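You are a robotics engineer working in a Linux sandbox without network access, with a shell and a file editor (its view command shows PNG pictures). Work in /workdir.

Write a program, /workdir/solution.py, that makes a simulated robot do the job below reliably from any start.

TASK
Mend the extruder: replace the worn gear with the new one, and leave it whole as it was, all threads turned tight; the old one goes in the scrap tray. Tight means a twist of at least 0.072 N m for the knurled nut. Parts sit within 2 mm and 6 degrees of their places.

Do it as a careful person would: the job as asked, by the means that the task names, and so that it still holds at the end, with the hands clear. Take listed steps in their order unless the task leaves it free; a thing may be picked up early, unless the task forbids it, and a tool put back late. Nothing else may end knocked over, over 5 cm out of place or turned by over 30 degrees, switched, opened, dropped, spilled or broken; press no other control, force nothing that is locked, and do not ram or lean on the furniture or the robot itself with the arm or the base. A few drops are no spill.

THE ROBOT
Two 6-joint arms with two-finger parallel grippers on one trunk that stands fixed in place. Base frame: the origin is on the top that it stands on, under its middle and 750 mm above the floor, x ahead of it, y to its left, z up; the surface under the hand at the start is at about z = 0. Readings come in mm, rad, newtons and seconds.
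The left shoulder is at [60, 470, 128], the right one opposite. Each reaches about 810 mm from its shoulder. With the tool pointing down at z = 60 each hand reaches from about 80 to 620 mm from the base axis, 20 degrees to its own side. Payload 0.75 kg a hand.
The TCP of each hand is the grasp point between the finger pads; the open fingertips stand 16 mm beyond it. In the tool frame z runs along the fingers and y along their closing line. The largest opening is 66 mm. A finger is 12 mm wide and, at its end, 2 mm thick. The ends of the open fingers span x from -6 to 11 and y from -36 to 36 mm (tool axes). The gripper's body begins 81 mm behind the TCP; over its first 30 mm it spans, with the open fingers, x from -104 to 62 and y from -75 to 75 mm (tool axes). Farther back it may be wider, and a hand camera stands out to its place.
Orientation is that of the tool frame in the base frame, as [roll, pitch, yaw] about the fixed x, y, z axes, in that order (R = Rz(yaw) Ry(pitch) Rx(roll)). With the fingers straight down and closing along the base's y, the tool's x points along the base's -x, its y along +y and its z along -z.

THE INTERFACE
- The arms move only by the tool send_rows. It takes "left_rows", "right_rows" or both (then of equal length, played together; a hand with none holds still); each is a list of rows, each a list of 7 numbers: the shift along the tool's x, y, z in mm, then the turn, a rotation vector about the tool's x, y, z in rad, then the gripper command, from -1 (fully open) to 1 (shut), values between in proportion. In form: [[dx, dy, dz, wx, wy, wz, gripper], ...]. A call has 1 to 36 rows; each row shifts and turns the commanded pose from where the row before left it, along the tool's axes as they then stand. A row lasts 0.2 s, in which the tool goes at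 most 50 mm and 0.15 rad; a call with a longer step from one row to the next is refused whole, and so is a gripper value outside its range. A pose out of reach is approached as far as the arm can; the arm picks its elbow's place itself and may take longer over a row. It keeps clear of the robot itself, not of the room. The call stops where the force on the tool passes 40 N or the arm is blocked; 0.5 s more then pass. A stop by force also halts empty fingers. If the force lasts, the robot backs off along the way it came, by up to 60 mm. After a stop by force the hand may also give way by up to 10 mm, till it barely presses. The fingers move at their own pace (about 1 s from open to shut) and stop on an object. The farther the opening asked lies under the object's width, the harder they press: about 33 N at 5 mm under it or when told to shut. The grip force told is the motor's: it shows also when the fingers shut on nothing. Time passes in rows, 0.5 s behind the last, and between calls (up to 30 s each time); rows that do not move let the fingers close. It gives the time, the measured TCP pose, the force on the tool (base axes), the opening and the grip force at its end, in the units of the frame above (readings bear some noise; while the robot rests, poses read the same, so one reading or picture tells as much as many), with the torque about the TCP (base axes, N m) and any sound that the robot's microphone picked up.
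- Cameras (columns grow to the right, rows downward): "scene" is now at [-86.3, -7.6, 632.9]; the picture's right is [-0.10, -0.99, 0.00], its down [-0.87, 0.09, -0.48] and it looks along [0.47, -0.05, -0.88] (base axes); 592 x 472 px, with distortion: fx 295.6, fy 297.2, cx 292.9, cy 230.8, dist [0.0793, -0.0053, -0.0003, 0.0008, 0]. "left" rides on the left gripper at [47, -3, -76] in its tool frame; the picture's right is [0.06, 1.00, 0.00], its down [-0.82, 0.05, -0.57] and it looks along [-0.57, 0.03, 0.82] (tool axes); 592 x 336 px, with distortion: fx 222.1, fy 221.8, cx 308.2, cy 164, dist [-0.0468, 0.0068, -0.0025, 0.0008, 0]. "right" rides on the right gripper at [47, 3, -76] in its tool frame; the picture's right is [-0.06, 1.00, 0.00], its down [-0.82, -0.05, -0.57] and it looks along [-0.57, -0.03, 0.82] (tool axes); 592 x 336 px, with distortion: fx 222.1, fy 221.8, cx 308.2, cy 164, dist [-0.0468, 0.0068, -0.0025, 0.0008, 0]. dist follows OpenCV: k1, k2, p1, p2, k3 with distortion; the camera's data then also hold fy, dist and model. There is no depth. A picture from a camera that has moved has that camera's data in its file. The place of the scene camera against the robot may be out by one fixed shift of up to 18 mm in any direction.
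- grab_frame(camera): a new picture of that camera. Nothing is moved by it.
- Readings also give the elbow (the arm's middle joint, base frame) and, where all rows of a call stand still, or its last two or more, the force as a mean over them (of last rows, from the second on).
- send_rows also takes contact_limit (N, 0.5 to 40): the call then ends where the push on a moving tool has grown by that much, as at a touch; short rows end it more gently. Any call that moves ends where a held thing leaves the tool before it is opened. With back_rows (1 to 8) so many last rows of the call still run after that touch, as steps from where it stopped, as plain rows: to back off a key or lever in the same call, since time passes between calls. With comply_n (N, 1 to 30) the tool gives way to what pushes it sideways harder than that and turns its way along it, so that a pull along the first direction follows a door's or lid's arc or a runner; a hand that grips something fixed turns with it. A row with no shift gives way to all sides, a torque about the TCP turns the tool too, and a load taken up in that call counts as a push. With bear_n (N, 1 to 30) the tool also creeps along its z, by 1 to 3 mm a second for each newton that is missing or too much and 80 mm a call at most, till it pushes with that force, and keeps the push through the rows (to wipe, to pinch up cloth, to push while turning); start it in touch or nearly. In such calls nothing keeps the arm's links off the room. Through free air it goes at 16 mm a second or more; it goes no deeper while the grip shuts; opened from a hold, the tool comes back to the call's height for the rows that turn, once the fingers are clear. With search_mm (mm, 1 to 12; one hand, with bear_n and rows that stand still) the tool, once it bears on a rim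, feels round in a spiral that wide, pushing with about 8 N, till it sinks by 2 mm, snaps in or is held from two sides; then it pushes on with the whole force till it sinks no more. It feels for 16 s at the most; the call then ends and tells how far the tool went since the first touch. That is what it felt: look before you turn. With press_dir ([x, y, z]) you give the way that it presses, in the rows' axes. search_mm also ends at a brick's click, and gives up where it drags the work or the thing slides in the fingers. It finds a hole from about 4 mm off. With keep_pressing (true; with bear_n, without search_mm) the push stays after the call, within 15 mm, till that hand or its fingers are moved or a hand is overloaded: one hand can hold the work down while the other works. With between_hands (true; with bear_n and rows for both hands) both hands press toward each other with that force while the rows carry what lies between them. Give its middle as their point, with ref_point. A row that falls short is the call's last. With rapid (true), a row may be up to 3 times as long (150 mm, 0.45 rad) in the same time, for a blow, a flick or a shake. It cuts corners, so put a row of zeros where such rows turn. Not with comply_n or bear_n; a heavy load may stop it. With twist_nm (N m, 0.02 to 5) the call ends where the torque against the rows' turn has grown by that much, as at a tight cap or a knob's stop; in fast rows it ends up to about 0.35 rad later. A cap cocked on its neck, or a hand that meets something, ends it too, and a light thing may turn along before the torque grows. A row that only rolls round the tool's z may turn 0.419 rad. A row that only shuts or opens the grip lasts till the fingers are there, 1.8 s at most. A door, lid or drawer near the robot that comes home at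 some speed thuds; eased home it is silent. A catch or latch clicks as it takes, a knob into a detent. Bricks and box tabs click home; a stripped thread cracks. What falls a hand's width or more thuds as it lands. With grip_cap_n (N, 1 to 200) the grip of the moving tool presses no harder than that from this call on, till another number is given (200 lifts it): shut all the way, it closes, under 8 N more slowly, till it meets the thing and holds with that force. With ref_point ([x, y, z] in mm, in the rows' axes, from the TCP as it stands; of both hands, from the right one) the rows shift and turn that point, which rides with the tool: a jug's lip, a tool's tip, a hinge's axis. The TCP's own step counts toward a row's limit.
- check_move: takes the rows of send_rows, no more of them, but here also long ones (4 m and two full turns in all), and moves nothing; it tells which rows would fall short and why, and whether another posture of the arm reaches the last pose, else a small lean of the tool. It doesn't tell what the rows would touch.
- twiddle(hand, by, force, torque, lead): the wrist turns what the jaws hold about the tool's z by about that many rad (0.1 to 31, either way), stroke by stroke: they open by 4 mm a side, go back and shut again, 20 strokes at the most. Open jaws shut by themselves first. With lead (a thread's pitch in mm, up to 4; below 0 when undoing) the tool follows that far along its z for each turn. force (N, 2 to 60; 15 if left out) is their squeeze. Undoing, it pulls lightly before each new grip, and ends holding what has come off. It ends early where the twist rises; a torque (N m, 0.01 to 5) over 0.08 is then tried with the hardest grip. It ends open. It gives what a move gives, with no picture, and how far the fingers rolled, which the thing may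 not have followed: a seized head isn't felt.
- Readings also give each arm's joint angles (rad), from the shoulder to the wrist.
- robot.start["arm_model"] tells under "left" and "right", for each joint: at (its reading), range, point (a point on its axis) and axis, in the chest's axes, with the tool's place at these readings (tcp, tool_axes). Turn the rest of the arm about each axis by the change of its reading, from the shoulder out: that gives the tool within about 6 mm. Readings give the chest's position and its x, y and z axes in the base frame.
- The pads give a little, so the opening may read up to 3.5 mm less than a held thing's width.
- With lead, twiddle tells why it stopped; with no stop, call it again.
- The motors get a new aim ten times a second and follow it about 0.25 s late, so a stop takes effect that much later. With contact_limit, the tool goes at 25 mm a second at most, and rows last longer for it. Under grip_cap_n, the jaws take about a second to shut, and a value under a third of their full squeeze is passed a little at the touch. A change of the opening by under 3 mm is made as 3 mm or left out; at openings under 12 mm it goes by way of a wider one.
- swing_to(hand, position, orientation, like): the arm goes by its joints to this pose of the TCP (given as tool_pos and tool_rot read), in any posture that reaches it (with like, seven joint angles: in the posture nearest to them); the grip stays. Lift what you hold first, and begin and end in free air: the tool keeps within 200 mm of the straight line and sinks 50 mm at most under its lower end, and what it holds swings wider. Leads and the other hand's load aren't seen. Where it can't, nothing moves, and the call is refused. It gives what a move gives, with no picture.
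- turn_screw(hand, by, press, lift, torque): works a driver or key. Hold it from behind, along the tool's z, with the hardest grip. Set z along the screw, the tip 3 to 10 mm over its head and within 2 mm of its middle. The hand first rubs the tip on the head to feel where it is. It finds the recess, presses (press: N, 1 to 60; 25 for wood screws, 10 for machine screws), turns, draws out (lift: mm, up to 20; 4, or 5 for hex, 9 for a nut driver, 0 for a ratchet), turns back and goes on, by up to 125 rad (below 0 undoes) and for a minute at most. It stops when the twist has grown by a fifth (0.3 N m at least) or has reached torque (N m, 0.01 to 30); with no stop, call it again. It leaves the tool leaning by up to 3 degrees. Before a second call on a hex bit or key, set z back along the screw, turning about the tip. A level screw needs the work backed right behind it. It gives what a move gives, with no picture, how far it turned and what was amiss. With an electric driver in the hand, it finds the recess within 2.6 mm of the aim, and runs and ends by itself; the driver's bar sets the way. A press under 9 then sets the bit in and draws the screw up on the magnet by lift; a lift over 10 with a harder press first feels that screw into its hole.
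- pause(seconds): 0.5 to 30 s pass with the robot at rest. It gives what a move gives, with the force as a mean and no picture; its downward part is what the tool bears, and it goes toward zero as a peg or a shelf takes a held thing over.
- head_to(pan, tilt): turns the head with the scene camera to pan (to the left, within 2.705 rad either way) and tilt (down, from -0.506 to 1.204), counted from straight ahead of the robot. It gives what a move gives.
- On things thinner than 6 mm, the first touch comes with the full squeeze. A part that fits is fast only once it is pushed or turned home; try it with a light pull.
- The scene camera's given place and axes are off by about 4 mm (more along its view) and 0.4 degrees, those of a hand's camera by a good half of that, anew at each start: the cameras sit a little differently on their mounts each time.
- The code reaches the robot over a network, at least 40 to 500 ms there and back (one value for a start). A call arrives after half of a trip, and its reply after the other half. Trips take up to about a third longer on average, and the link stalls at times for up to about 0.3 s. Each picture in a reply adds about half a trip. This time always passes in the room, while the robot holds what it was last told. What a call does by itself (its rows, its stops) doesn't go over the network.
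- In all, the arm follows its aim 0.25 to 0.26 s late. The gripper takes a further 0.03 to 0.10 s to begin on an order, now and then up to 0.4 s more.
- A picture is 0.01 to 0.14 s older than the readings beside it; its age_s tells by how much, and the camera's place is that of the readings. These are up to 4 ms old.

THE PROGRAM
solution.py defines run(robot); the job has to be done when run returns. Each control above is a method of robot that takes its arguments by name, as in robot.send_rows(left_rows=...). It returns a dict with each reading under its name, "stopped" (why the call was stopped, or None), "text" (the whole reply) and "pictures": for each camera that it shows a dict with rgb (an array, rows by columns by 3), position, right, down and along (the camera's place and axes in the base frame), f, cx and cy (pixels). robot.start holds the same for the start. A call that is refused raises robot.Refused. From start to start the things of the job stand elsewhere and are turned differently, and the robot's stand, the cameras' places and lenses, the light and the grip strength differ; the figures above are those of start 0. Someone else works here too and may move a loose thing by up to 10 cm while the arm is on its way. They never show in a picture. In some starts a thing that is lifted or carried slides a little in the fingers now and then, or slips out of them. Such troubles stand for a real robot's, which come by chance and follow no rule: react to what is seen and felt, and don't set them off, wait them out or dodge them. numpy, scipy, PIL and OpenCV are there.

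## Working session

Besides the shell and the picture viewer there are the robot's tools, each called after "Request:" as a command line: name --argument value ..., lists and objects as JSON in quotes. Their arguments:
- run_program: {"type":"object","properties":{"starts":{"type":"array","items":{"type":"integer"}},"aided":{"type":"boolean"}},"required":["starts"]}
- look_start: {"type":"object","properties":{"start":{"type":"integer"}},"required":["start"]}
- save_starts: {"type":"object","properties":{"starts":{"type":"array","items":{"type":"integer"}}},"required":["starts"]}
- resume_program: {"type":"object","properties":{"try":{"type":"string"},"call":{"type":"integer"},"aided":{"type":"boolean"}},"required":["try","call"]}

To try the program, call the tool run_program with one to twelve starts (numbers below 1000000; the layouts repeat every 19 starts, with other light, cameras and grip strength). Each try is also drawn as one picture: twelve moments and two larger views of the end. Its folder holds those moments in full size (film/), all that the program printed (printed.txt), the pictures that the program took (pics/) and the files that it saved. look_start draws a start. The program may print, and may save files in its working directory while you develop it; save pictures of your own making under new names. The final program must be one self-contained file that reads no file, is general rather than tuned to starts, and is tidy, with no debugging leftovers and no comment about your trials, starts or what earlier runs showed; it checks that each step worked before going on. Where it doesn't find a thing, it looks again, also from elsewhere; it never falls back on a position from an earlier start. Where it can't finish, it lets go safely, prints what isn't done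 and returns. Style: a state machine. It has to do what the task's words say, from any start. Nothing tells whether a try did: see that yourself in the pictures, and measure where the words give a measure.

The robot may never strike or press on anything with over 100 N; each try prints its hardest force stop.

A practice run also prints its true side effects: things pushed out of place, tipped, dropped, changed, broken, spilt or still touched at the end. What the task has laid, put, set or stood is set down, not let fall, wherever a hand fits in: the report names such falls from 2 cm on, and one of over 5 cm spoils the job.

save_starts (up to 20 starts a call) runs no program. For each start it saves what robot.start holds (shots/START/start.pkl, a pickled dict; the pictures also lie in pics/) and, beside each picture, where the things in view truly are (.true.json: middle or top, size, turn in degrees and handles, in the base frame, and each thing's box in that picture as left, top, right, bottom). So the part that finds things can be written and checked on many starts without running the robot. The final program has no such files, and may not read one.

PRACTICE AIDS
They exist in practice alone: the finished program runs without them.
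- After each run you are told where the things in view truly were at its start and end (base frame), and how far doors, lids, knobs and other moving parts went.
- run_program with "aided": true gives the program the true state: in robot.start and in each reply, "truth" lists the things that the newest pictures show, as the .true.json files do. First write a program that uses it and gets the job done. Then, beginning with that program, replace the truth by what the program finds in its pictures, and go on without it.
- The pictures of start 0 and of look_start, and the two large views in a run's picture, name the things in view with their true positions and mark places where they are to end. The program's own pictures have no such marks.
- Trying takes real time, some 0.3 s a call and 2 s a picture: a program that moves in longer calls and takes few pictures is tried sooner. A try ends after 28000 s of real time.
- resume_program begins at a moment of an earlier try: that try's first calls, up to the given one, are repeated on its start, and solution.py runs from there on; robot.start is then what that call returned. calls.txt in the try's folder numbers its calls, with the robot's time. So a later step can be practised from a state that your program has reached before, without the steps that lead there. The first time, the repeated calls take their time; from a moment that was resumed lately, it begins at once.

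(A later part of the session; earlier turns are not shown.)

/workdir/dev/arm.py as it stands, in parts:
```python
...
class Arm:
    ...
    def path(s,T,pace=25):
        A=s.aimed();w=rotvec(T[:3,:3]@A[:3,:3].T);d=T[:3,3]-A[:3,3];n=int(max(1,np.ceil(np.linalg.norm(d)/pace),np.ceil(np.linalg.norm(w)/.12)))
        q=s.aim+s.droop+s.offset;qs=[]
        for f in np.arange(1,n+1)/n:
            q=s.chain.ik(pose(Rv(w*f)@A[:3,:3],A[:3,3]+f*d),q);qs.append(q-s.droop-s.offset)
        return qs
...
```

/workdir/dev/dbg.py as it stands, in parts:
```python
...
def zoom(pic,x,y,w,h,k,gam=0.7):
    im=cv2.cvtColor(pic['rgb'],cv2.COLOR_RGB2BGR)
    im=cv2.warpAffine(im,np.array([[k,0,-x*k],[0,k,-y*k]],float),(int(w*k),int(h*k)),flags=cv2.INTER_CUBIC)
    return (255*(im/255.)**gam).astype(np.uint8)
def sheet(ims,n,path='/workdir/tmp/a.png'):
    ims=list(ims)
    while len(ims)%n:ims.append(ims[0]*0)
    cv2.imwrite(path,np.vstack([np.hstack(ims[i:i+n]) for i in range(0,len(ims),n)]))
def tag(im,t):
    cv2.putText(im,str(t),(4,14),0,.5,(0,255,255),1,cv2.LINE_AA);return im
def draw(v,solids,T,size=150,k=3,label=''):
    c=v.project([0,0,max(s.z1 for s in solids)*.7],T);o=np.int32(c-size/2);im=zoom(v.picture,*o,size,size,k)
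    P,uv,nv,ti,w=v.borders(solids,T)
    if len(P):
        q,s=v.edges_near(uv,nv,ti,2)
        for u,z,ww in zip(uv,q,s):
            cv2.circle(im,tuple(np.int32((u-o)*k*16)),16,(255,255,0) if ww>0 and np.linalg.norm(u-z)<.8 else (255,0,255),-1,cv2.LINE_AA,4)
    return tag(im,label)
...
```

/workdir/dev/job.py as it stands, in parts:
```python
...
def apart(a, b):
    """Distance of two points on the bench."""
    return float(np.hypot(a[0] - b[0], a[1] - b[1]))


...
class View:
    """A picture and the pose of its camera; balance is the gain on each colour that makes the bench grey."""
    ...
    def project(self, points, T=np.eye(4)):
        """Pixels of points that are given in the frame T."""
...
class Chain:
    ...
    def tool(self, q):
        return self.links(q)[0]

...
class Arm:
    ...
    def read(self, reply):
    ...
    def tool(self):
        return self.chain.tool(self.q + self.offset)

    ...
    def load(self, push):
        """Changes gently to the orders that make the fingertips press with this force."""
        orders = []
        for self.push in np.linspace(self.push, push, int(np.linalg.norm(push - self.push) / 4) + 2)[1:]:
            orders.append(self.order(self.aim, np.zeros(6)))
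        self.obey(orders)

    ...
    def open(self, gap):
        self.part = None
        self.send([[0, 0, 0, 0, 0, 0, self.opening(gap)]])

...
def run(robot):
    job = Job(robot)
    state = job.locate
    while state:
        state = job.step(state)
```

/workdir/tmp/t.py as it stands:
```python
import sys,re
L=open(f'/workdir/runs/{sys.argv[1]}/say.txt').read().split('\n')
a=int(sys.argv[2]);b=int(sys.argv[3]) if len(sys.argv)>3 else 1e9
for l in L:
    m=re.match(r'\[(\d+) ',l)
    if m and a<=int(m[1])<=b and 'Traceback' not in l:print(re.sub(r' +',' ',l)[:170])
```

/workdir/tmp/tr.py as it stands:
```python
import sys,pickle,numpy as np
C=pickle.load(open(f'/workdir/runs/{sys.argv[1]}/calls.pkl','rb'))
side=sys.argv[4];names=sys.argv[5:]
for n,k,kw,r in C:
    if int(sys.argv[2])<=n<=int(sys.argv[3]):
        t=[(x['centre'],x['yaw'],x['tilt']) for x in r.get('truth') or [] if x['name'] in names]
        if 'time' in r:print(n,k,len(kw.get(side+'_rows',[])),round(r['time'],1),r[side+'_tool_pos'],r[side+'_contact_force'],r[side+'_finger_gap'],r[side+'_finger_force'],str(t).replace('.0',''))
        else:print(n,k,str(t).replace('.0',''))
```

View /workdir/runs/036_start13/film.png

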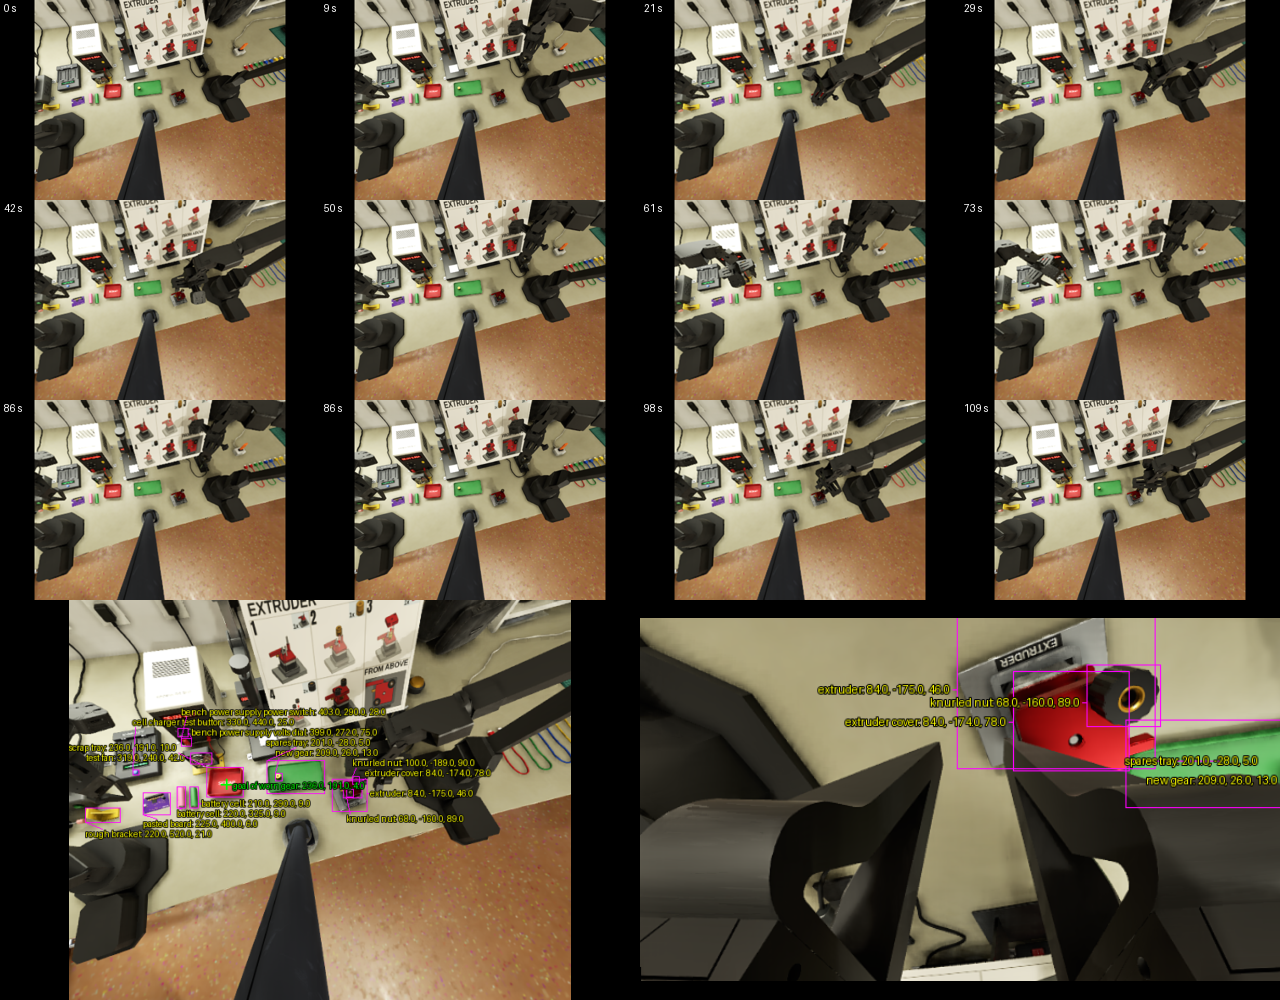

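```bash
cd /workdir; python3 - <<'EOF'
import pickle,numpy as np
C=pickle.load(open('runs/036_start13/calls.pkl','rb'))
for n,k,kw,r in C:
    if 63<=n<=68 and 'time' in r:
        print(n,r['right_joint angles'],r['right_tool_rot'],r['right_elbow'],r['right_moment'])
        if n==67:print(kw);print(r['text'][:1200])
EOF
```

```text
63 [1.442, -0.264, 0.0, 2.238, 0.058, 1.161, 2.838] [-3.093, -0.021, 1.721] [57.0, -490.0, 433.2] [-0.04, 0.06, 0.04]
64 [1.442, -0.244, 0.0, 2.267, 0.058, 1.112, 2.834] [-3.094, -0.021, 1.721] [58.1, -484.9, 433.9] [-0.05, -0.01, -0.01]
65 [1.442, -0.243, 0.0, 2.267, 0.059, 1.11, 2.834] [-3.093, -0.019, 1.721] [57.9, -484.1, 434.0] [0.0, 0.1, 0.02]
66 [1.443, -0.244, 0.0, 2.269, 0.058, 1.11, -2.681] [-3.093, 0.018, 0.957] [58.0, -485.0, 434.1] [-0.02, 0.06, -0.04]
67 [1.468, -0.26, 0.0, 2.271, 0.086, 1.136, 1.798] [-3.119, -0.073, 2.775] [58.0, -489.1, 432.9] [0.07, -0.06, -0.03]
{'right_rows': [[0.0, 0.0, 0.0, 0.0, 0.0, 0.0, 0.1515151515151515], [0.0, 0.0, 0.0, 0.0, 0.0, 0.39503676486375133, 0.1515151515151515], [0.0, 0.0, 0.0, 0.0, 0.0, 0.39503676486375133, 0.1515151515151515], [0.0, 0.0, 0.0, 0.0, 0.0, 0.39503676486375133, 0.1515151515151515], [0.0, 0.0, 0.0, 0.0, 0.0, 0.39503676486375133, 0.1515151515151515], [0.0, 0.0, 0.0, 0.0, 0.0, 0.39503676486375133, 0.1515151515151515], [0.0, 0.0, 0.0, 0.0, 0.0, 0.39503676486375133, 0.1515151515151515], [0.0, 0.0, 0.0, 0.0, 0.0, 0.39503676486375133, 0.1515151515151515], [0.0, 0.0, 0.0, 0.0, 0.0, 0.39503676486375133, 0.1515151515151515], [0.0, 0.0, 0.0, 0.0, 0.0, 0.39503676486375133, 0.1515151515151515], [0.0, 0.0, 0.0, 0.0, 0.0, 0.39503676486375133, 0.1515151515151515], [0.0, 0.0, 0.0, 0.0, 0.0, 0.39503676486375133, 0.1515151515151515], [0.0, 0.0, 0.0, 0.0, 0.0, 0.39503676486375133, 0.1515151515151515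], [0.0, 0.0, 0.0, 0.0, 0.0, 0.39503676486375133, 0.1515151515151515], [0.0, 0.0, 0.0, 0.0, 0.0, 0.39503676486375133, 0.1515151515151515]]}
time: 106.8
left_tool_pos: [185.9, 354.9, 199.0]
left_tool_rot: [3.063, -0.056, 2.332]
left_contact_force: [0.7, 0.2, 0.2]
left_moment: [0.03, 0.04, 0.04]
left_finger_gap: 66.0
left_finger_force: 0.0
left_joint angles: [0.829, -0.593, 0.0, 2.206, -0.077, 1.588, 0.017]
left_elbow: [-19.9, 557.0, 409.9]
right_tool_pos: [70.5, -218.4, 106.5]
right_tool_rot: [-3.119, -0.073, 2.775]
right_contact_force: [0.5, 2.6, -0.3]
right_moment: [0.07, -0.06, -0.03]
right_finger_gap: 24.9
right_finger_force: 0.0
right_joint angles: [1.468, -0.26, 0.0, 2.271, 0.086, 1.136, 1.798]
right_elbow: [58.0, -489.1, 432.9]
right joints allow a turn about the tool's z of: [1.222, -4.712]
chest position: [0.1, -0.0, 128.1]
chest axes: [[1.0, 0.0, 0.0], [0.0, 1.0, 0.0], [0.0, 0.0, 1.0]]
head pan, tilt: [-0.271, 1.201]
stops so far: 1, the hardest at 45 N
stopped in row 14 (right hand): the force on the tool passed its limit at 45 N (the readings are from after the stop); the commanded pose is now the measured one
68 [1.468, -0.26, 0.0, 2.271, 0.087, 1.14, 1.787] [-3.117, -0.075, 2.784] [58.0, -490.0, 432.9] [0.04, 0.01, -0.03]
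```

View /workdir/runs/036_start13/film/11_109s.png

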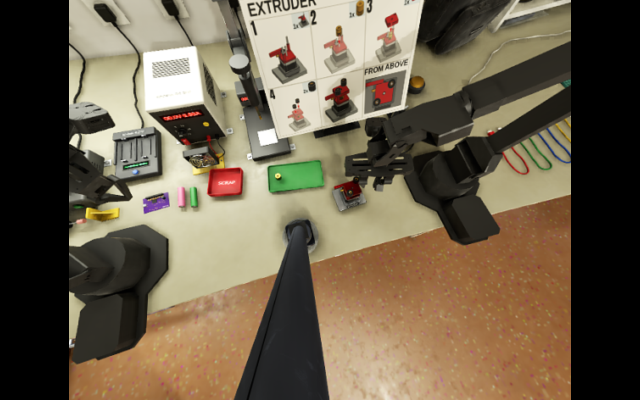

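```bash
cd /workdir; python3 tmp/t.py 036_start6 645; echo; python3 tmp/t.py 036_start8 570; echo;  python3 tmp/t.py 036_start9 563; echo; python3 tmp/t.py 036_start3 380; echo;  python3 tmp/t.py 036_start11 365; echo;  python3 tmp/t.py 036_start14 358
```

```text
[647 1021s] settle 2 [ 0.24 -0.88 -1.73] [-0.4 0.08 0.21]
[651 1025s] settle 4 [-0.01 -0.17 -0.32] [-0.01 0.13 -0.17]
[652 1027s] shut 16.2
[656 1038s] hold v69 0.91 [ 0.67 0.05 17.75] [-0.06 -0.69 0. ]
[656 1038s] find v69 0.84 at [ 104.96 -163.75 -0.24] -150.5 moved [ 0.56 -0.1 0.1 ]
[658 1041s] settle 2 [-0.02 -0.55 -0.01] [-0.07 0. 0.05]
[661 1043s] hold v70 0.94 [ 0.31 0.02 18.08] [-0.06 -1.38 0. ]
[661 1043s] find v70 0.0 at [ 104.63 -163.84 -0.34] -150.5 moved [0. 0. 0.]

[570 894s] STOPPED stopped in row 4 (right hand): the torque grew by the amount asked; the commanded pose is now the measured one
[571 896s] roll 5.53 lag [0. 0. 0.] J6 0.0 M -0.06 F [-0.8 -0.1 0.2] gap 16.5 19.0
[572 898s] roll 0.94 lag [ 0.05 -0.61 0.01] J6 10.3 M 0.03 F [ 0.5 -0.7 -0.3] gap 28.4 0.1
[575 900s] find v61 0.84 at [ 195.39 -164.61 -0.32] -130.2 moved [0.48 0.42 0.21]
[578 904s] settle 3 [-0.3 -0.5 0.26] [0.05 0.02 0.19]
[579 905s] shut 16.2
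[580 915s] STOPPED stopped in row 21 (right hand): the torque grew by the amount asked; the commanded pose is now the measured one
[581 917s] roll 1.51 lag [0. 0. 0.] J6 0.0 M 0.01 F [ 0. -0.5 0.6] gap 16.2 33.3
[582 919s] roll -1.06 lag [ 0.74 0.32 -0.1 ] J6 -19.3 M -0.06 F [ 0.1 0.1 -0.6] gap 28.4 0.1
[585 921s] find v62 0.52 at [ 194.72 -165.55 -0.86] -131.4 moved [-0.92 -0.84 -0.33]

[566 948s] find v62 0.94 at [ 132.81 -256.64 -0.15] -150.5 moved [ 0.32 0.1 -0.04]
[569 956s] settle 2 [-0.03 0.15 0.09] [ 0.15 -0.03 -0.17]
[570 957s] settle 1 [0.16 0.68 0.2 ] [ 0.11 -0.01 -0.09]
[571 959s] shut 41.2
[575 969s] hold v63 0.8 [ 2.74 0.13 16.14] [ 0.64 -0.31 -89.97]
[575 969s] find v63 0.93 at [ 92.27 -137.14 0.44] 2.1 moved [ 0.27 -0.08 0.55]
[577 974s] settle 2 [ 0.25 -1.02 -0.82] [-0.36 0.13 0.08]
[580 977s] hold v64 0.74 [ 2.76 0.1 16.04] [ 0.45 -0.04 -89.96]
[580 977s] find v64 0.0 at [ 92.16 -137.28 -0.11] 2.1 moved [0. 0. 0.]

[380 462s] settle 2 [-1.26 -0.27 -1.51] [-0.12 0.11 0.46]
[387 469s] glide -22 False lag [0.65 1.09 2.96] z 28.1 Fz [-0.2, 0.3, 0.7, 1.3, 4.9, 5.5, 7.6]
[388 470s] load [0. 0. 0.] at [212.49 22.86 28.16] F [ 0.3 -1.7 -0.1]
[390 472s] STATE scrap_gear [('extruder', [253.0, -206.0, 46.0], -99.0, 0), ('extruder cover', [135.0, -257.0, 5.0], -60.0, 0), ('new gear', [211.0, 123.0, 13.0], -82.0, 
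[395 483s] find v47 0.44 at [202.78 22.18 3.87] -87.3 moved [-9.93 -0.66 0.02]

[369 528s] find v43 0.93 at [220.9 45.1 3.53] -21.7 moved [ 3.82 -2.9 -0.47]
[371 533s] settle 1 [-0.7 -0.2 -1.47] [-0.06 -0.01 0.12]
[372 534s] settle 1 [-0.42 0.28 -0.37] [-0.05 -0.01 0.13]
[373 536s] shut 16.6
[377 542s] hold v44 0.85 [ 1.15 0.12 20.15] [-0.2 -1.72 0. ]
[377 542s] find v44 0.98 at [ 147.49 -182.53 0.9 ] -136.4 moved [-0.26 -0.24 0.51]
[379 545s] settle 2 [ 0.33 -0.43 0.68] [ 0.05 0.04 -0.16]
[382 547s] hold v45 0.86 [-3.47 0.06 22.91] [ -0.23 -11.37 -0.03]
[382 547s] find v45 0.95 at [ 147.11 -182.13 1.06] -136.4 moved [-0.36 0.36 0.67]
[385 550s] settle 3 [ 0.26 -0.07 0.31] [-0.38 0.02 -0.02]
[392 556s] glide -7 True lag [0.03 0.09 0.65] z 100.9 Fz [-0.1, 1.7, 0.7, 1.7, 1.3, 0.8, 4.0]
[393 558s] glide -28.6 False lag [0.03 0.09 2.46] z 100.8 Fz [10.0]

[362 499s] find v44 0.83 at [208.74 57.02 3.45] -12.2 moved [ 4.59 -6.64 -0.55]
[365 501s] find v45 0.81 at [209.12 56.95 3.2 ] -27.7 moved [ 0.37 -0.07 -0.25]
[367 508s] settle 1 [ 0.14 -0.81 0.4 ] [-0.17 0.25 0.03]
[372 512s] settle 5 [-0.58 0.78 0.19] [0.24 0.09 0.09]
[373 513s] shut 16.4
[377 519s] hold v46 0.79 [ 0.6 -0.16 24.04] [-0.23 -1.45 0. ]
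[377 519s] find v46 0.96 at [ 164.9 -194.88 0.83] -140.6 moved [-0.3 -0.88 0.64]
[378 522s] settle 1 [-0.43 -0.91 2.33] [ 0.6 -0.3 -0. ]
[381 523s] hold v47 0.79 [ 0.87 -0.1 23.52] [-0.24 -1.82 0.01]
[381 523s] find v47 0.94 at [ 164.74 -194.55 0.64] -140.7 moved [-0.23 0.36 0.44]
[383 526s] settle 2 [ 0.15 -0.37 -0.03] [-0.03 0.03 -0.06]
[389 531s] glide -7 False lag [0.07 0.42 1.55] z 102.7 Fz [1.7, 1.1, 1.4, 2.9, 4.6, 7.1]
[390 532s] load [0. 0. 0.] at [ 164.72 -192.64 102.67] F [ 0.3 -1. -0.5]
[391 533s] settle 1 [0.74 0.48 0.26] [ 0.14 -0.02 -0.04]
[394 535s] hold v48 0.83 [ 0.98 -0.04 23.26] [-0.24 -1.82 0.01]
[394 535s] find v48 0.95 at [ 164.7 -194.49 0.7 ] -140.7 moved [-0.03 0.04 0.5 ]
[397 538s] settle 3 [-0.07 -0.11 -0.03] [-0.02 0.03 -0.23]
[404 544s] glide -7 True lag [0.01 0.08 0.16] z 100.1 Fz [0.4, 1.5, 0.7, 2.7, 4.5, 2.1, 0.9]
[409 549s] glide -28.2 False lag [-0.13 -0.06 2.43] z 93.0 Fz [1.5, 1.3, 1.1, 5.7, 9.6]
```

```bash
cd /workdir; cat > tmp/m.py <<'EOF'
"""tmp/m.py RUN:i[:k] ... -> zoomed views with fit k (default: each fit group) """
import sys;sys.path.insert(0,'/workdir/dev')
from dbg import *
ims=[];cache={}
for a in sys.argv[1:]:
    run,i,*k=a.split(':')
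    L=cache.setdefault(run,None) or pickle.load(open(f'/workdir/runs/{run}/log.pkl','rb'));cache[run]=L
    e=L[int(i)];v=View(e['picture'],e['camera'],e['balance']);v.hidden=e['hidden']*(1 if not k or k[0]!='h' else 0)
    fits=e['fits']
    if k and k[0]=='h':fits=[f for f in fits if len(f[0])==len(fits[0][0])]
    elif len(fits[-1][0])!=len(fits[0][0]):fits=[f for f in fits if len(f[0])==len(fits[-1][0])]
    f=max(fits,key=lambda f:f[4])
    size=int(k[1]) if len(k)>1 else 140
    ims.append(draw(v,f[0],f[3],size,420/size,f'{run[4:]} {i} {f[4]:.2f}')[:420,:420])
sheet(ims,min(3,len(ims)))
EOF
python3 tmp/m.py 036_start6:70 036_start8:62 036_start9:64 036_start3:47 036_start11:44:h:84 036_start11:45:h:84 036_start14:45:e:84 036_start14:46:h:84 036_start14:48:h:84
```

```text
(no output)
```

View /workdir/tmp/a.png

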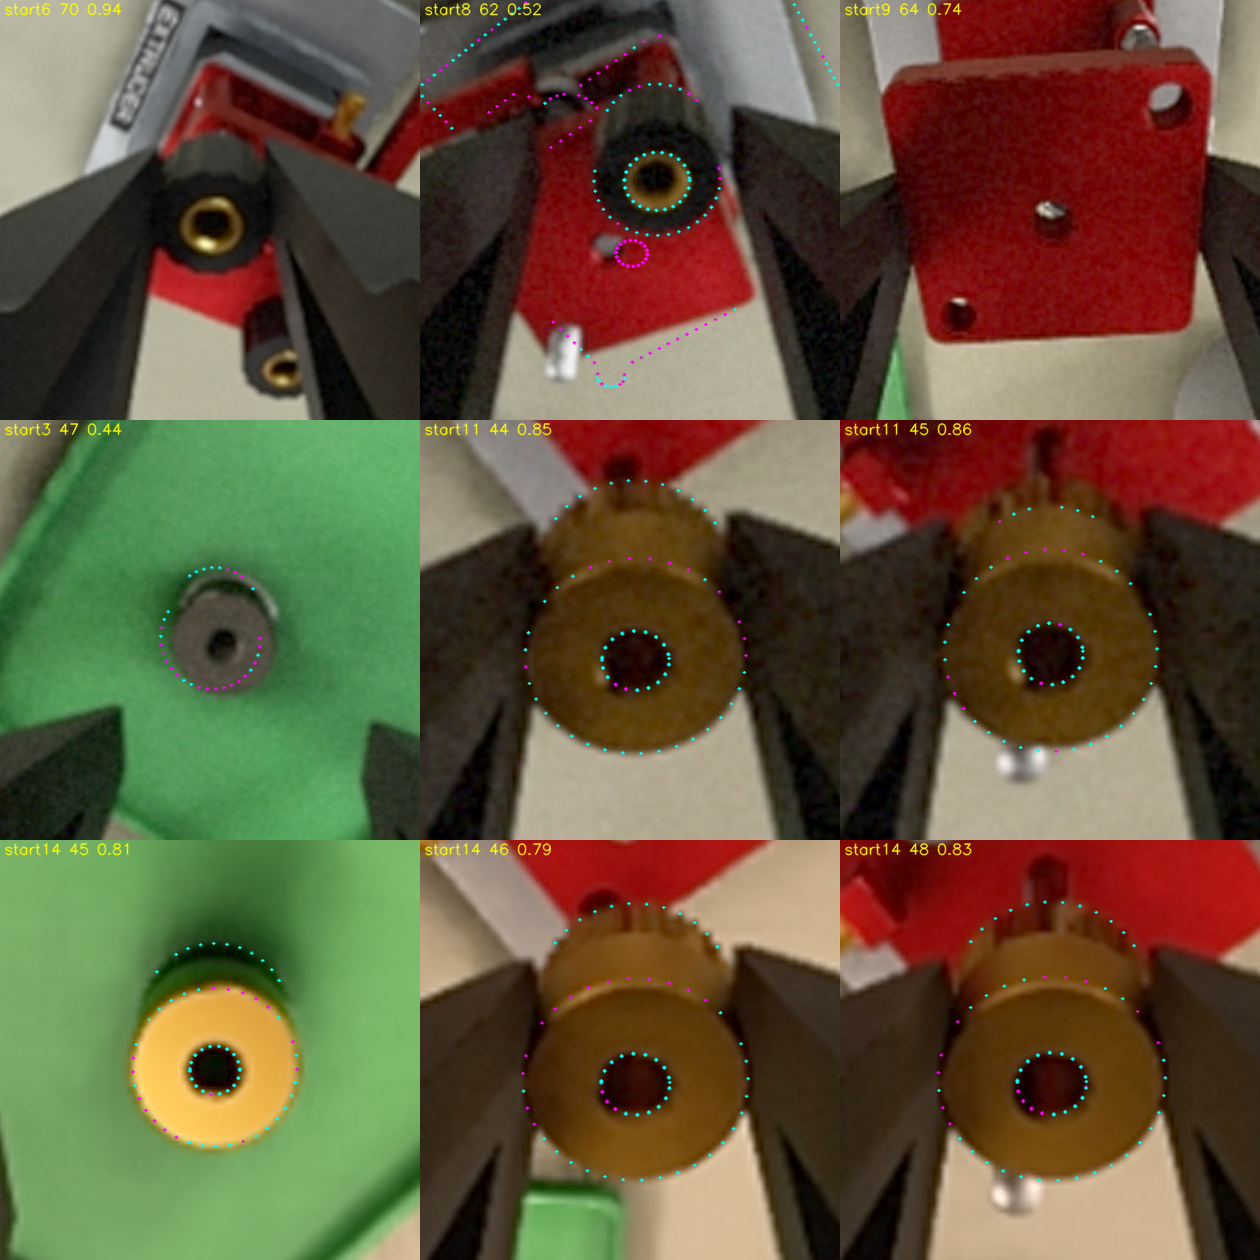

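```bash
cd /workdir; cat > tmp/slide.py <<'EOF'
import sys;sys.path.insert(0,'/workdir/dev')
from dbg import *
import job,__main__
for d in sorted(glob.glob(f'/workdir/runs/{sys.argv[1]}_*'),key=lambda d:int(d.split('start')[1])):
    C=pickle.load(open(d+'/calls.pkl','rb'))
    ck=sorted(glob.glob(d+'/ck_*'),key=lambda f:int(f.split('ck_')[1].split('_')[0]))[-1];j=pickle.load(open(ck,'rb'))
    out=[]
    for arm in (j.right,j.left):
        cur=None
        for n,k,kw,r in C:
            if 'time' not in r:continue
            arm.read(r);T=arm.tool()
            held=None
            if r[arm.side+'_finger_force']>5 and arm.gap>12:
                for t in r.get('truth') or []:
                    if t['name'] in('knurled nut','extruder cover','worn gear','new gear'):
                        c=np.array(t['centre'])
                        if apart(c,T[:3,3])<20 and 0<T[2,3]-c[2]<32 and abs((42 if 'cover' in t['name'] else 18)-arm.gap)<4:held=(t['name'][:4],round(T[2,3]-c[2]),t['tilt'],round(c[2]))
            if held:
                if cur is None:cur=[n,held[0],[]];out.append(cur)
                cur[2].append(held[1:])
            elif r[arm.side+'_finger_force']<5:cur=None
    s=d.split('/')[-1]
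    for n,name,v in sorted(out):
        v=np.array(v)
        if np.ptp(v[:,2])>12:s+=f' | {n} {name} dz {v[0,0]:.0f}>{v[-1,0]:.0f}[{v[:,0].min():.0f},{v[:,0].max():.0f}] t{v[:,1].max():.0f}'
    print(s)
EOF
python3 tmp/slide.py 036
```

```text
036_start1 | 119 knur dz 13>12[12,13] t1 | 204 knur dz 12>11[11,12] t1 | 233 extr dz 14>13[13,14] t1 | 317 worn dz 11>17[11,18] t5 | 349 worn dz 16>16[15,16] t1 | 375 new  dz 16>16[15,16] t2 | 445 extr dz 12>12[12,13] t2 | 490 knur dz 11>11[11,12] t1 | 610 knur dz 12>11[11,12] t0
036_start2 | 118 knur dz 12>12[11,12] t1 | 205 knur dz 12>12[12,13] t1 | 235 extr dz 13>14[13,14] t0
036_start3 | 175 knur dz 11>11[11,12] t1 | 261 knur dz 13>12[11,13] t1 | 289 extr dz 12>12[12,13] t3 | 350 worn dz 16>15[15,17] t4
036_start4 | 120 knur dz 10>10[9,10] t1 | 205 knur dz 11>12[10,12] t2 | 233 extr dz 14>11[11,14] t1 | 302 worn dz 17>16[16,18] t3 | 352 worn dz 15>15[14,15] t1 | 376 new  dz 14>17[14,17] t2 | 442 extr dz 12>16[12,17] t4 | 487 knur dz 11>13[11,14] t1 | 604 knur dz 11>10[10,13] t2
036_start6 | 116 knur dz 11>11[10,11] t1 | 196 knur dz 11>10[10,11] t1 | 225 extr dz 13>12[12,14] t2 | 289 worn dz 16>15[15,16] t1 | 338 worn dz 16>17[16,18] t1 | 365 new  dz 14>14[13,14] t3 | 393 new  dz 15>15[15,16] t1 | 461 extr dz 13>13[13,14] t2 | 502 knur dz 11>11[11,12] t1 | 652 knur dz 10>10[10,10] t1
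036_start8 | 125 knur dz 13>13[13,13] t1 | 206 knur dz 12>13[12,14] t1 | 234 extr dz 13>12[12,13] t2 | 291 worn dz 16>15[15,16] t1 | 335 worn dz 16>15[14,16] t1 | 362 new  dz 15>18[15,18] t3 | 382 new  dz 13>14[13,15] t1 | 450 extr dz 11>11[11,13] t2 | 492 knur dz 11>11[11,12] t1
036_start9 | 114 knur dz 11>12[11,12] t1 | 296 knur dz 11>10[10,12] t1 | 325 extr dz 14>12[12,14] t1 | 446 worn dz 10>17[10,18] t1 | 480 worn dz 16>17[16,18] t3 | 501 new  dz 14>14[14,15] t10 | 571 extr dz 12>12[12,13] t1
036_start11 | 121 knur dz 13>12[12,14] t0 | 205 knur dz 14>15[14,15] t1 | 233 extr dz 14>15[13,16] t1 | 319 worn dz 11>14[11,15] t6 | 349 worn dz 16>16[15,16] t14 | 373 new  dz 12>11[10,12] t12
036_start12 | 117 knur dz 13>11[11,13] t1 | 202 knur dz 13>12[12,13] t1 | 236 extr dz 14>13[13,14] t3 | 306 worn dz 17>16[16,18] t2 | 352 worn dz 15>15[15,15] t2 | 383 new  dz 17>17[17,19] t1 | 449 extr dz 11>12[11,13] t3 | 495 knur dz 10>11[10,12] t1 | 620 knur dz 12>12[12,13] t1
036_start13
036_start14 | 111 knur dz 13>13[12,14] t1 | 195 knur dz 14>15[13,15] t1 | 226 extr dz 14>14[14,14] t1 | 313 worn dz 6>12[6,12] t6 | 343 worn dz 16>16[16,17] t1 | 373 new  dz 16>15[15,16] t2
036_start15 | 177 knur dz 11>13[11,13] t1 | 258 knur dz 12>12[11,13] t1 | 286 extr dz 12>15[12,16] t3 | 348 worn dz 17>17[16,18] t1 | 399 worn dz 15>14[14,15] t15 | 429 new  dz 16>16[15,16] t2 | 496 extr dz 13>14[13,14] t0
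```

```bash
cd /workdir; python3 tmp/tr.py 036_start8 560 585 right extruder 'knurled nut' | grep -v "grab\|pause" | sed 's/(\[76, -122, 7\], -142, 0)//' | cut -c1-170; for s in 1 4 12; do python3 tmp/tr.py 036_start$s 600 800 right extruder 'knurled nut' | awk '/ send_rows (25|26) /' | cut -c1-190; done
```

```text
560 send_rows 1 876.0 [196.8, -184.3, 101.3] [2.7, 2.8, 0.0] 27.8 0.1 [([196, -163, 46], -127, 0), , ([199, -184, 90], -179, 0)]
561 send_rows 1 877.6 [196.7, -184.8, 101.4] [3.6, 3.4, 0.2] 16.5 17.9 [([196, -163, 46], -127, 0), , ([199, -184, 90], -179, 0)]
562 send_rows 14 881.2 [194.9, -186.2, 100.8] [0.6, -0.1, 0.5] 16.5 17.4 [([195, -164, 46], -130, 0), , ([197, -186, 89], -135, 0)]
563 send_rows 15 885.4 [195.2, -185.2, 101.8] [1.1, 2.1, -0.6] 28.4 0.1 [([195, -164, 46], -130, 0), , ([197, -186, 89], -135, 0)]
564 send_rows 1 886.4 [195.1, -185.3, 99.3] [-0.2, -0.2, 0.7] 28.4 0.2 [([195, -164, 46], -130, 0), , ([197, -186, 89], -135, 0)]
567 send_rows 1 889.4 [194.2, -185.8, 100.2] [2.0, 3.7, 0.3] 28.4 0.1 [([195, -164, 46], -130, 0), , ([197, -186, 89], -135, 0)]
568 send_rows 1 890.5 [195.1, -186.2, 101.7] [-2.1, -2.3, -0.9] 28.4 0.1 [([195, -164, 46], -130, 0), , ([197, -186, 89], -135, 0)]
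569 send_rows 1 892.0 [196.0, -185.8, 102.2] [-2.1, -1.8, 0.0] 16.5 18.5 [([195, -164, 46], -130, 0), , ([197, -186, 89], -135, 0)]
570 send_rows 14 894.0 [196.3, -186.6, 102.0] [-0.3, -0.3, 0.2] 16.5 19.1 [([195, -164, 46], -130, 0), , ([197, -186, 89], 168, 0)]
572 send_rows 4 897.8 [196.4, -187.1, 102.0] [0.5, -0.7, -0.3] 28.4 0.1 [([195, -164, 46], -130, 0), , ([197, -186, 89], 168, 0)]
573 send_rows 1 898.9 [194.5, -188.2, 102.3] [0.8, 0.8, -0.9] 28.4 0.1 [([195, -164, 46], -130, 0), , ([197, -186, 89], 168, 0)]
576 send_rows 1 901.7 [195.5, -185.7, 104.8] [-0.1, -2.4, -1.1] 28.4 0.1 [([195, -164, 46], -130, 0), , ([197, -186, 89], 168, 0)]
577 send_rows 1 902.9 [193.9, -185.5, 100.2] [1.6, -0.3, 0.6] 28.4 0.0 [([195, -164, 46], -130, 0), , ([197, -186, 89], 168, 0)]
578 send_rows 1 904.1 [194.6, -186.4, 100.8] [1.8, 3.5, -0.6] 28.4 0.0 [([195, -164, 46], -130, 0), , ([197, -186, 89], 168, 0)]
579 send_rows 1 905.3 [195.0, -187.2, 100.9] [2.4, 2.5, 0.1] 16.2 33.2 [([195, -164, 46], -130, 0), , ([197, -186, 89], 168, 0)]
580 send_rows 26 915.3 [193.1, -187.4, 100.8] [-0.2, -0.1, 1.2] 16.2 33.0 [([199, -165, 46], -143, 0), , ([196, -187, 89], 105, 0)]
582 send_rows 4 918.9 [193.7, -187.1, 100.7] [0.1, 0.1, -0.6] 28.4 0.1 [([199, -165, 46], -143, 0), , ([196, -187, 89], 105, 0)]
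583 send_rows 1 920.0 [195.3, -184.4, 101.1] [-2.2, -2.9, -0.7] 28.4 0.1 [([199, -165, 46], -143, 0), , ([196, -187, 89], 105, 0)]
695 send_rows 26 896.5 [176.8, -200.8, 101.1] [-0.1, 0.7, 0.9] 16.1 33.3 [([203, -211, 46], -65, 0), ([182, -204, 89], 56, 0), ([224, -218, 89], -32, 0)]
704 send_rows 26 904.9 [177.1, -201.3, 100.7] [0.7, 0.9, 0.4] 16.1 33.0 [([203, -211, 46], -65, 0), ([182, -204, 89], 52, 0), ([224, -218, 89], -32, 0)]
745 send_rows 26 1230.8 [28.0, -208.0, 102.3] [-0.1, 0.2, 1.0] 16.1 33.0 [([43, -233, 46], -97, 0), ([30, -216, 89], -105, 0), ([57, -250, 89], -176, 0)]
753 send_rows 26 1241.6 [29.5, -209.8, 102.4] [-1.4, 0.9, 1.7] 16.4 32.8 [([43, -233, 46], -97, 0), ([30, -216, 89], -107, 0), ([57, -250, 89], -177, 0)]
606 send_rows 26 837.0 [228.0, -266.3, 102.5] [0.1, 0.6, -0.2] 16.2 32.7 [([225, -254, 46], -105, 0), ([80, -297, 7], -158, 0), ([236, -273, 89], -56, 0)]
701 send_rows 26 982.8 [197.8, -228.6, 102.7] [-0.8, -0.5, 1.5] 16.0 32.9 [([220, -251, 46], -100, 0), ([207, -233, 89], 23, 0), ([233, -269, 89], -50, 0)]
710 send_rows 26 992.6 [198.2, -228.5, 102.8] [-0.2, 0.1, 0.6] 16.2 32.8 [([219, -252, 46], -103, 0), ([208, -234, 89], 17, 0), ([231, -271, 89], -54, 0)]
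```

```bash
cd /workdir; python3 tmp/tr.py 036_start11 369 376 right 'new gear' | cut -c1-150;  python3 tmp/tr.py 036_start6 360 366 right 'new gear' | cut -c1-150; grep -h "shut\|settle\|hold v" runs/036_start11/say.txt | sed -n '/^\[34[0-9]/p;/^\[35/p' | cut -c1-120; cat > tmp/creep.py <<'EOF'
import sys;sys.path.insert(0,'/workdir/dev')
from dbg import *
for d in sorted(glob.glob(f'/workdir/runs/{sys.argv[1]}_*'),key=lambda d:int(d.split('start')[1])):
    C=[c for c in pickle.load(open(d+'/calls.pkl','rb')) if 'time' in c[3]]
    D=[];dt=[]
    for a,b in zip(C,C[1:]):
        if b[1]=='pause' and a[1]=='send_rows' and not a[3]['stopped']:
            s='right' if 'right_rows' in a[2] else 'left'
            D.append(np.array(b[3][s+'_tool_pos'])-a[3][s+'_tool_pos']);dt.append(b[3]['time']-a[3]['time']-.5)
    D=np.abs(D)
    print(d[-8:],len(D),'lat %.2f'%np.median(dt),'med',np.median(D,0),'p90',np.percentile(D,90,axis=0),'max',D.max(0))
EOF
python3 tmp/creep.py 036
```

```text
369 grab_frame [([221, 48, 13], -88, 0)]
370 send_rows 18 532.2 [213.5, 50.2, 55.9] [1.9, 7.3, 0.3] 36.8 0.0 [([221, 48, 13], -88, 0)]
371 send_rows 3 533.4 [213.4, 52.0, 36.2] [-0.6, 0.3, 1.4] 36.8 0.2 [([221, 48, 13], -88, 0)]
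372 send_rows 2 534.5 [213.7, 52.5, 31.3] [0.5, 1.2, 0.3] 36.8 0.1 [([221, 48, 13], -88, 0)]
373 send_rows 1 535.8 [213.3, 51.3, 27.3] [-0.1, 1.8, 4.0] 16.6 33.2 [([221, 47, 13], -88, 0)]
374 send_rows 2 536.8 [214.5, 51.3, 56.9] [0.2, 0.6, -2.5] 16.6 32.7 [([222, 48, 42], -88, 0)]
375 send_rows 16 540.7 [145.0, -171.1, 146.3] [1.0, 2.9, -0.7] 16.6 33.1 [([151, -177, 133], -167, 1)]
376 pause 0 541.9 [144.9, -171.3, 146.2] [0.6, 2.8, -1.0] 16.6 32.7 [([151, -177, 133], -167, 1)]
360 pause 0 598.8 [178.4, -338.6, 202.9] [1.8, -0.7, -1.0] 33.7 0.0 [([234, 55, 13], -95, 0)]
361 grab_frame [([234, 55, 13], -95, 0)]
362 send_rows 0 600.4 [178.4, -338.6, 202.9] [-0.4, 0.0, -0.1] 33.7 0.1 [([234, 55, 13], -95, 0)]
363 send_rows 0 601.8 [178.4, -338.6, 202.9] [-0.4, -0.8, -0.6] 33.7 0.0 [([234, 55, 13], -95, 0)]
364 send_rows 0 603.0 [178.4, -338.6, 202.9] [0.4, 0.2, -0.1] 33.7 0.0 [([234, 55, 13], -95, 0)]
365 send_rows 0 604.3 [178.4, -338.6, 202.9] [-0.2, 1.0, -0.2] 33.7 0.1 [([234, 56, 13], -95, 0)]
366 send_rows 0 605.6 [178.4, -338.6, 202.9] [0.5, 0.4, -1.0] 33.7 0.1 [([234, 55, 40], -95, 0)]
[347 496s]  settle 3 [0.28 0.38 0.14] [ 0.14 -0.    0.09]
[348 497s]  settle 1 [-0.39  0.58 -1.18] [0.52 0.26 0.08]
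[349 498s]  shut 16.8
[353 504s]  hold v42 0.72 [-0.68  0.41 29.73] [ 0.2  13.49 -0.03]
[355 506s]  settle 2 [-0.09  0.38  0.52] [0.18 0.21 0.22]
6_start1 73 lat 0.50 med [0.1 0.1 0.2] p90 [0.28 0.3  0.88] max [0.5 1.1 2.1]
6_start2 33 lat 0.60 med [0.1 0.2 0.3] p90 [0.4  0.4  0.78] max [0.9 0.8 1.6]
6_start3 46 lat 0.50 med [0.1 0.1 0.3] p90 [0.3 0.5 1.1] max [1.1 1.1 1.8]
6_start4 76 lat 0.90 med [0.  0.2 0.3] p90 [0.3 0.5 1.1] max [0.9 1.9 1.5]
6_start6 69 lat 0.80 med [0.1 0.2 0.4] p90 [0.3 0.6 1.1] max [0.6 1.1 1.9]
6_start8 61 lat 0.80 med [0.1 0.2 0.3] p90 [0.2 0.4 1.1] max [0.7 0.9 1.6]
6_start9 63 lat 1.00 med [0.1 0.2 0.3] p90 [0.3  0.48 0.98] max [0.7 1.9 2. ]
_start11 44 lat 0.70 med [0.1 0.2 0.3] p90 [0.2  0.3  1.04] max [0.8 0.5 1.8]
_start12 73 lat 0.70 med [0.1 0.1 0.2] p90 [0.3  0.4  0.98] max [0.8 0.8 1.6]
_start13 17 lat 0.80 med [0.1 0.1 0.2] p90 [0.24 0.38 0.88] max [0.4 0.6 1.3]
_start14 47 lat 0.60 med [0.  0.1 0.3] p90 [0.2  0.3  1.44] max [0.8 1.  2.1]
_start15 53 lat 0.60 med [0.1 0.1 0.4] p90 [0.2  0.48 1.  ] max [0.7 2.1 2.1]
```

```bash
cd /workdir; cat > tmp/views.py <<'EOF'
import sys;sys.path.insert(0,'/workdir/dev')
from dbg import *
def kind(sh):
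    return {('dark',2):'nut',('brass',2):'new',('grey',1):'worn',('red',4):'cover',('red',1):'tray'}.get((sh[0].paint,len(sh)),'ex')
def collect(pat):
    out=[]
    for d in sorted(glob.glob(f'/workdir/runs/{pat}_*'),key=lambda d:int(d.split('start')[1])):
        L=pickle.load(open(d+'/log.pkl','rb'))
        for i,e in enumerate(L):
            if e['q'] is None:continue
            f=e['fits'][0];k=kind(f[0])
            mode='hold' if f[2][3:].max()<10 else 'spot'
            out.append((d.split('/')[-1],i,k,mode,e))
    return out
def view(e,hidden=True):
    v=View(e['picture'],e['camera'],e['balance']);v.gap=e['gap']
    return v
if __name__=='__main__':
    A=collect(sys.argv[1]);ims=[]
    for run,i,k,mode,e in A:
        if k==sys.argv[2] and mode==sys.argv[3]:
            v=view(e);f=e['fits'][0];size=72 if mode=='hold' else 48
            c=v.project([0,0,10],f[3]);o=np.int32(c-size/2);ims.append(tag(zoom(v.picture,*o,size,size,216/size),f'{run[9:]} {i} {f[4]:.2f}'))
    print(len(ims));sheet(ims[:int(sys.argv[4])],6)
EOF
python3 tmp/views.py 036 worn hold 18; cp tmp/a.png tmp/b.png; python3 tmp/views.py 036 new hold 12; python3 -c "
import cv2,numpy as np;cv2.imwrite('/workdir/tmp/a.png',np.vstack([cv2.imread('/workdir/tmp/b.png'),cv2.imread('/workdir/tmp/a.png')]))"
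```

```text
19
22
```

View /workdir/tmp/a.png

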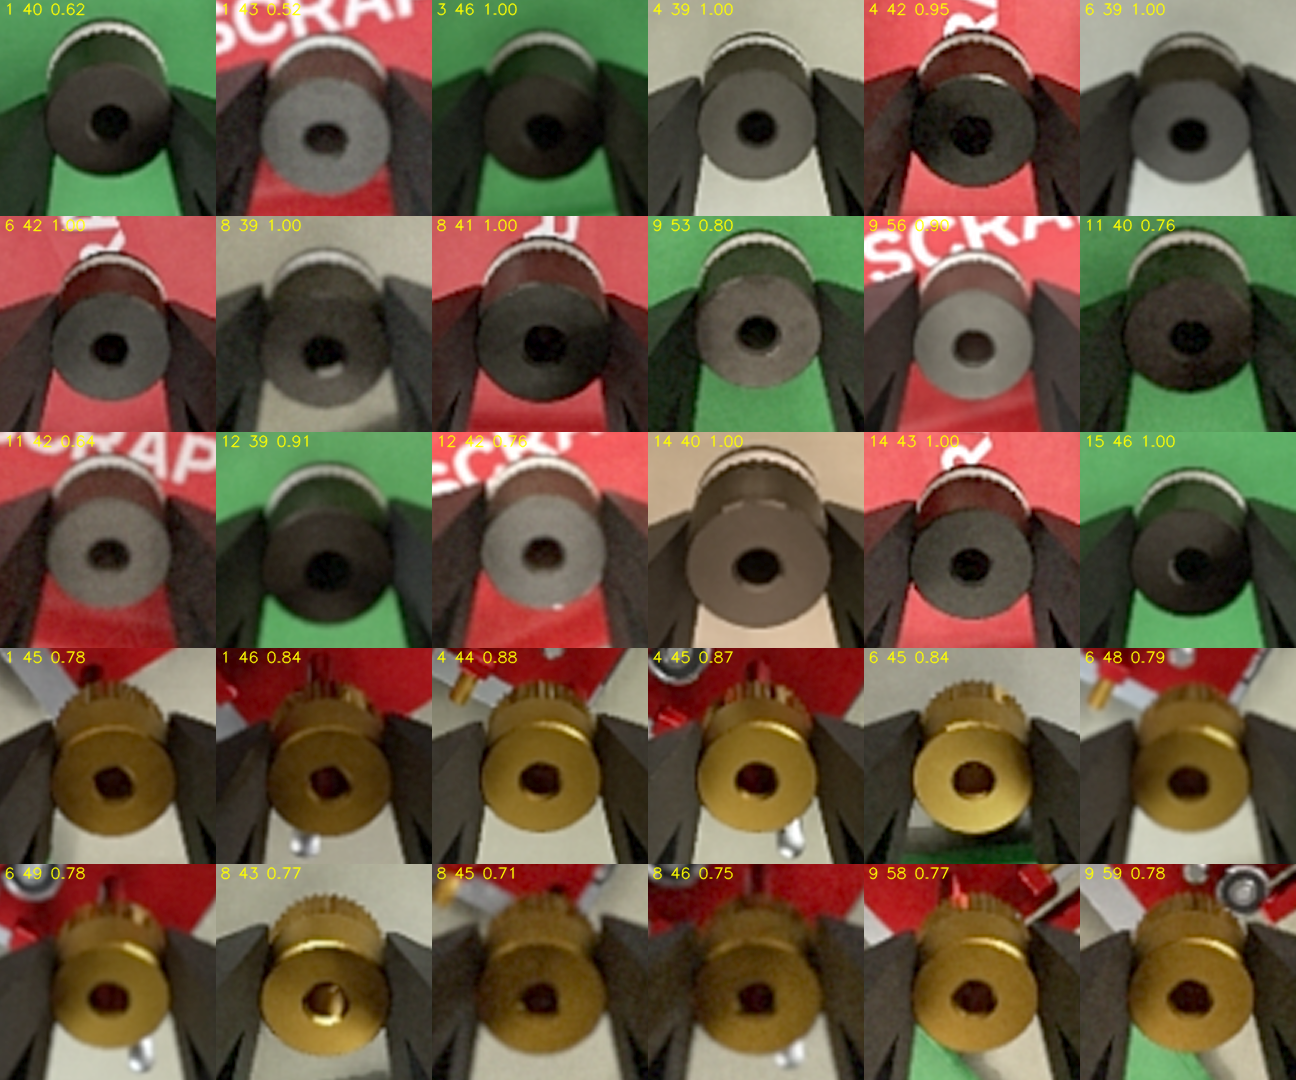

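```bash
cd /workdir; cat > tmp/ov.py <<'EOF'
from views import *
A=collect('036');ims=[];last=None
for run,i,k,mode,e in A:
    if k==sys.argv[1] and mode=='hold' and last and last[2]==k and last[3]=='spot':
        v=view(e);f=e['fits'][0];T=f[1];size=64;K=5
        c=v.project([0,0,10],T);o=np.int32(c-size/2);im=zoom(v.picture,*o,size,size,K)
        a=np.linspace(0,2*np.pi,40)
        for r,z,col in eval(sys.argv[2]):
            for u in v.project(np.c_[r*np.cos(a),r*np.sin(a),z+0*a],T):cv2.circle(im,tuple(np.int32((u-o)*K*16)),16,col,-1,cv2.LINE_AA,4)
        ims.append(tag(im,f'{run[9:]} {i} {f[4]:.2f}'))
    last=(run,i,k,mode)
print(len(ims));sheet(ims[:12],4)
EOF
cd tmp; python3 ov.py new "[(9,18,(255,255,0)),(3,18,(255,255,0)),(9,0,(255,0,255))]"
```

```text
11
```

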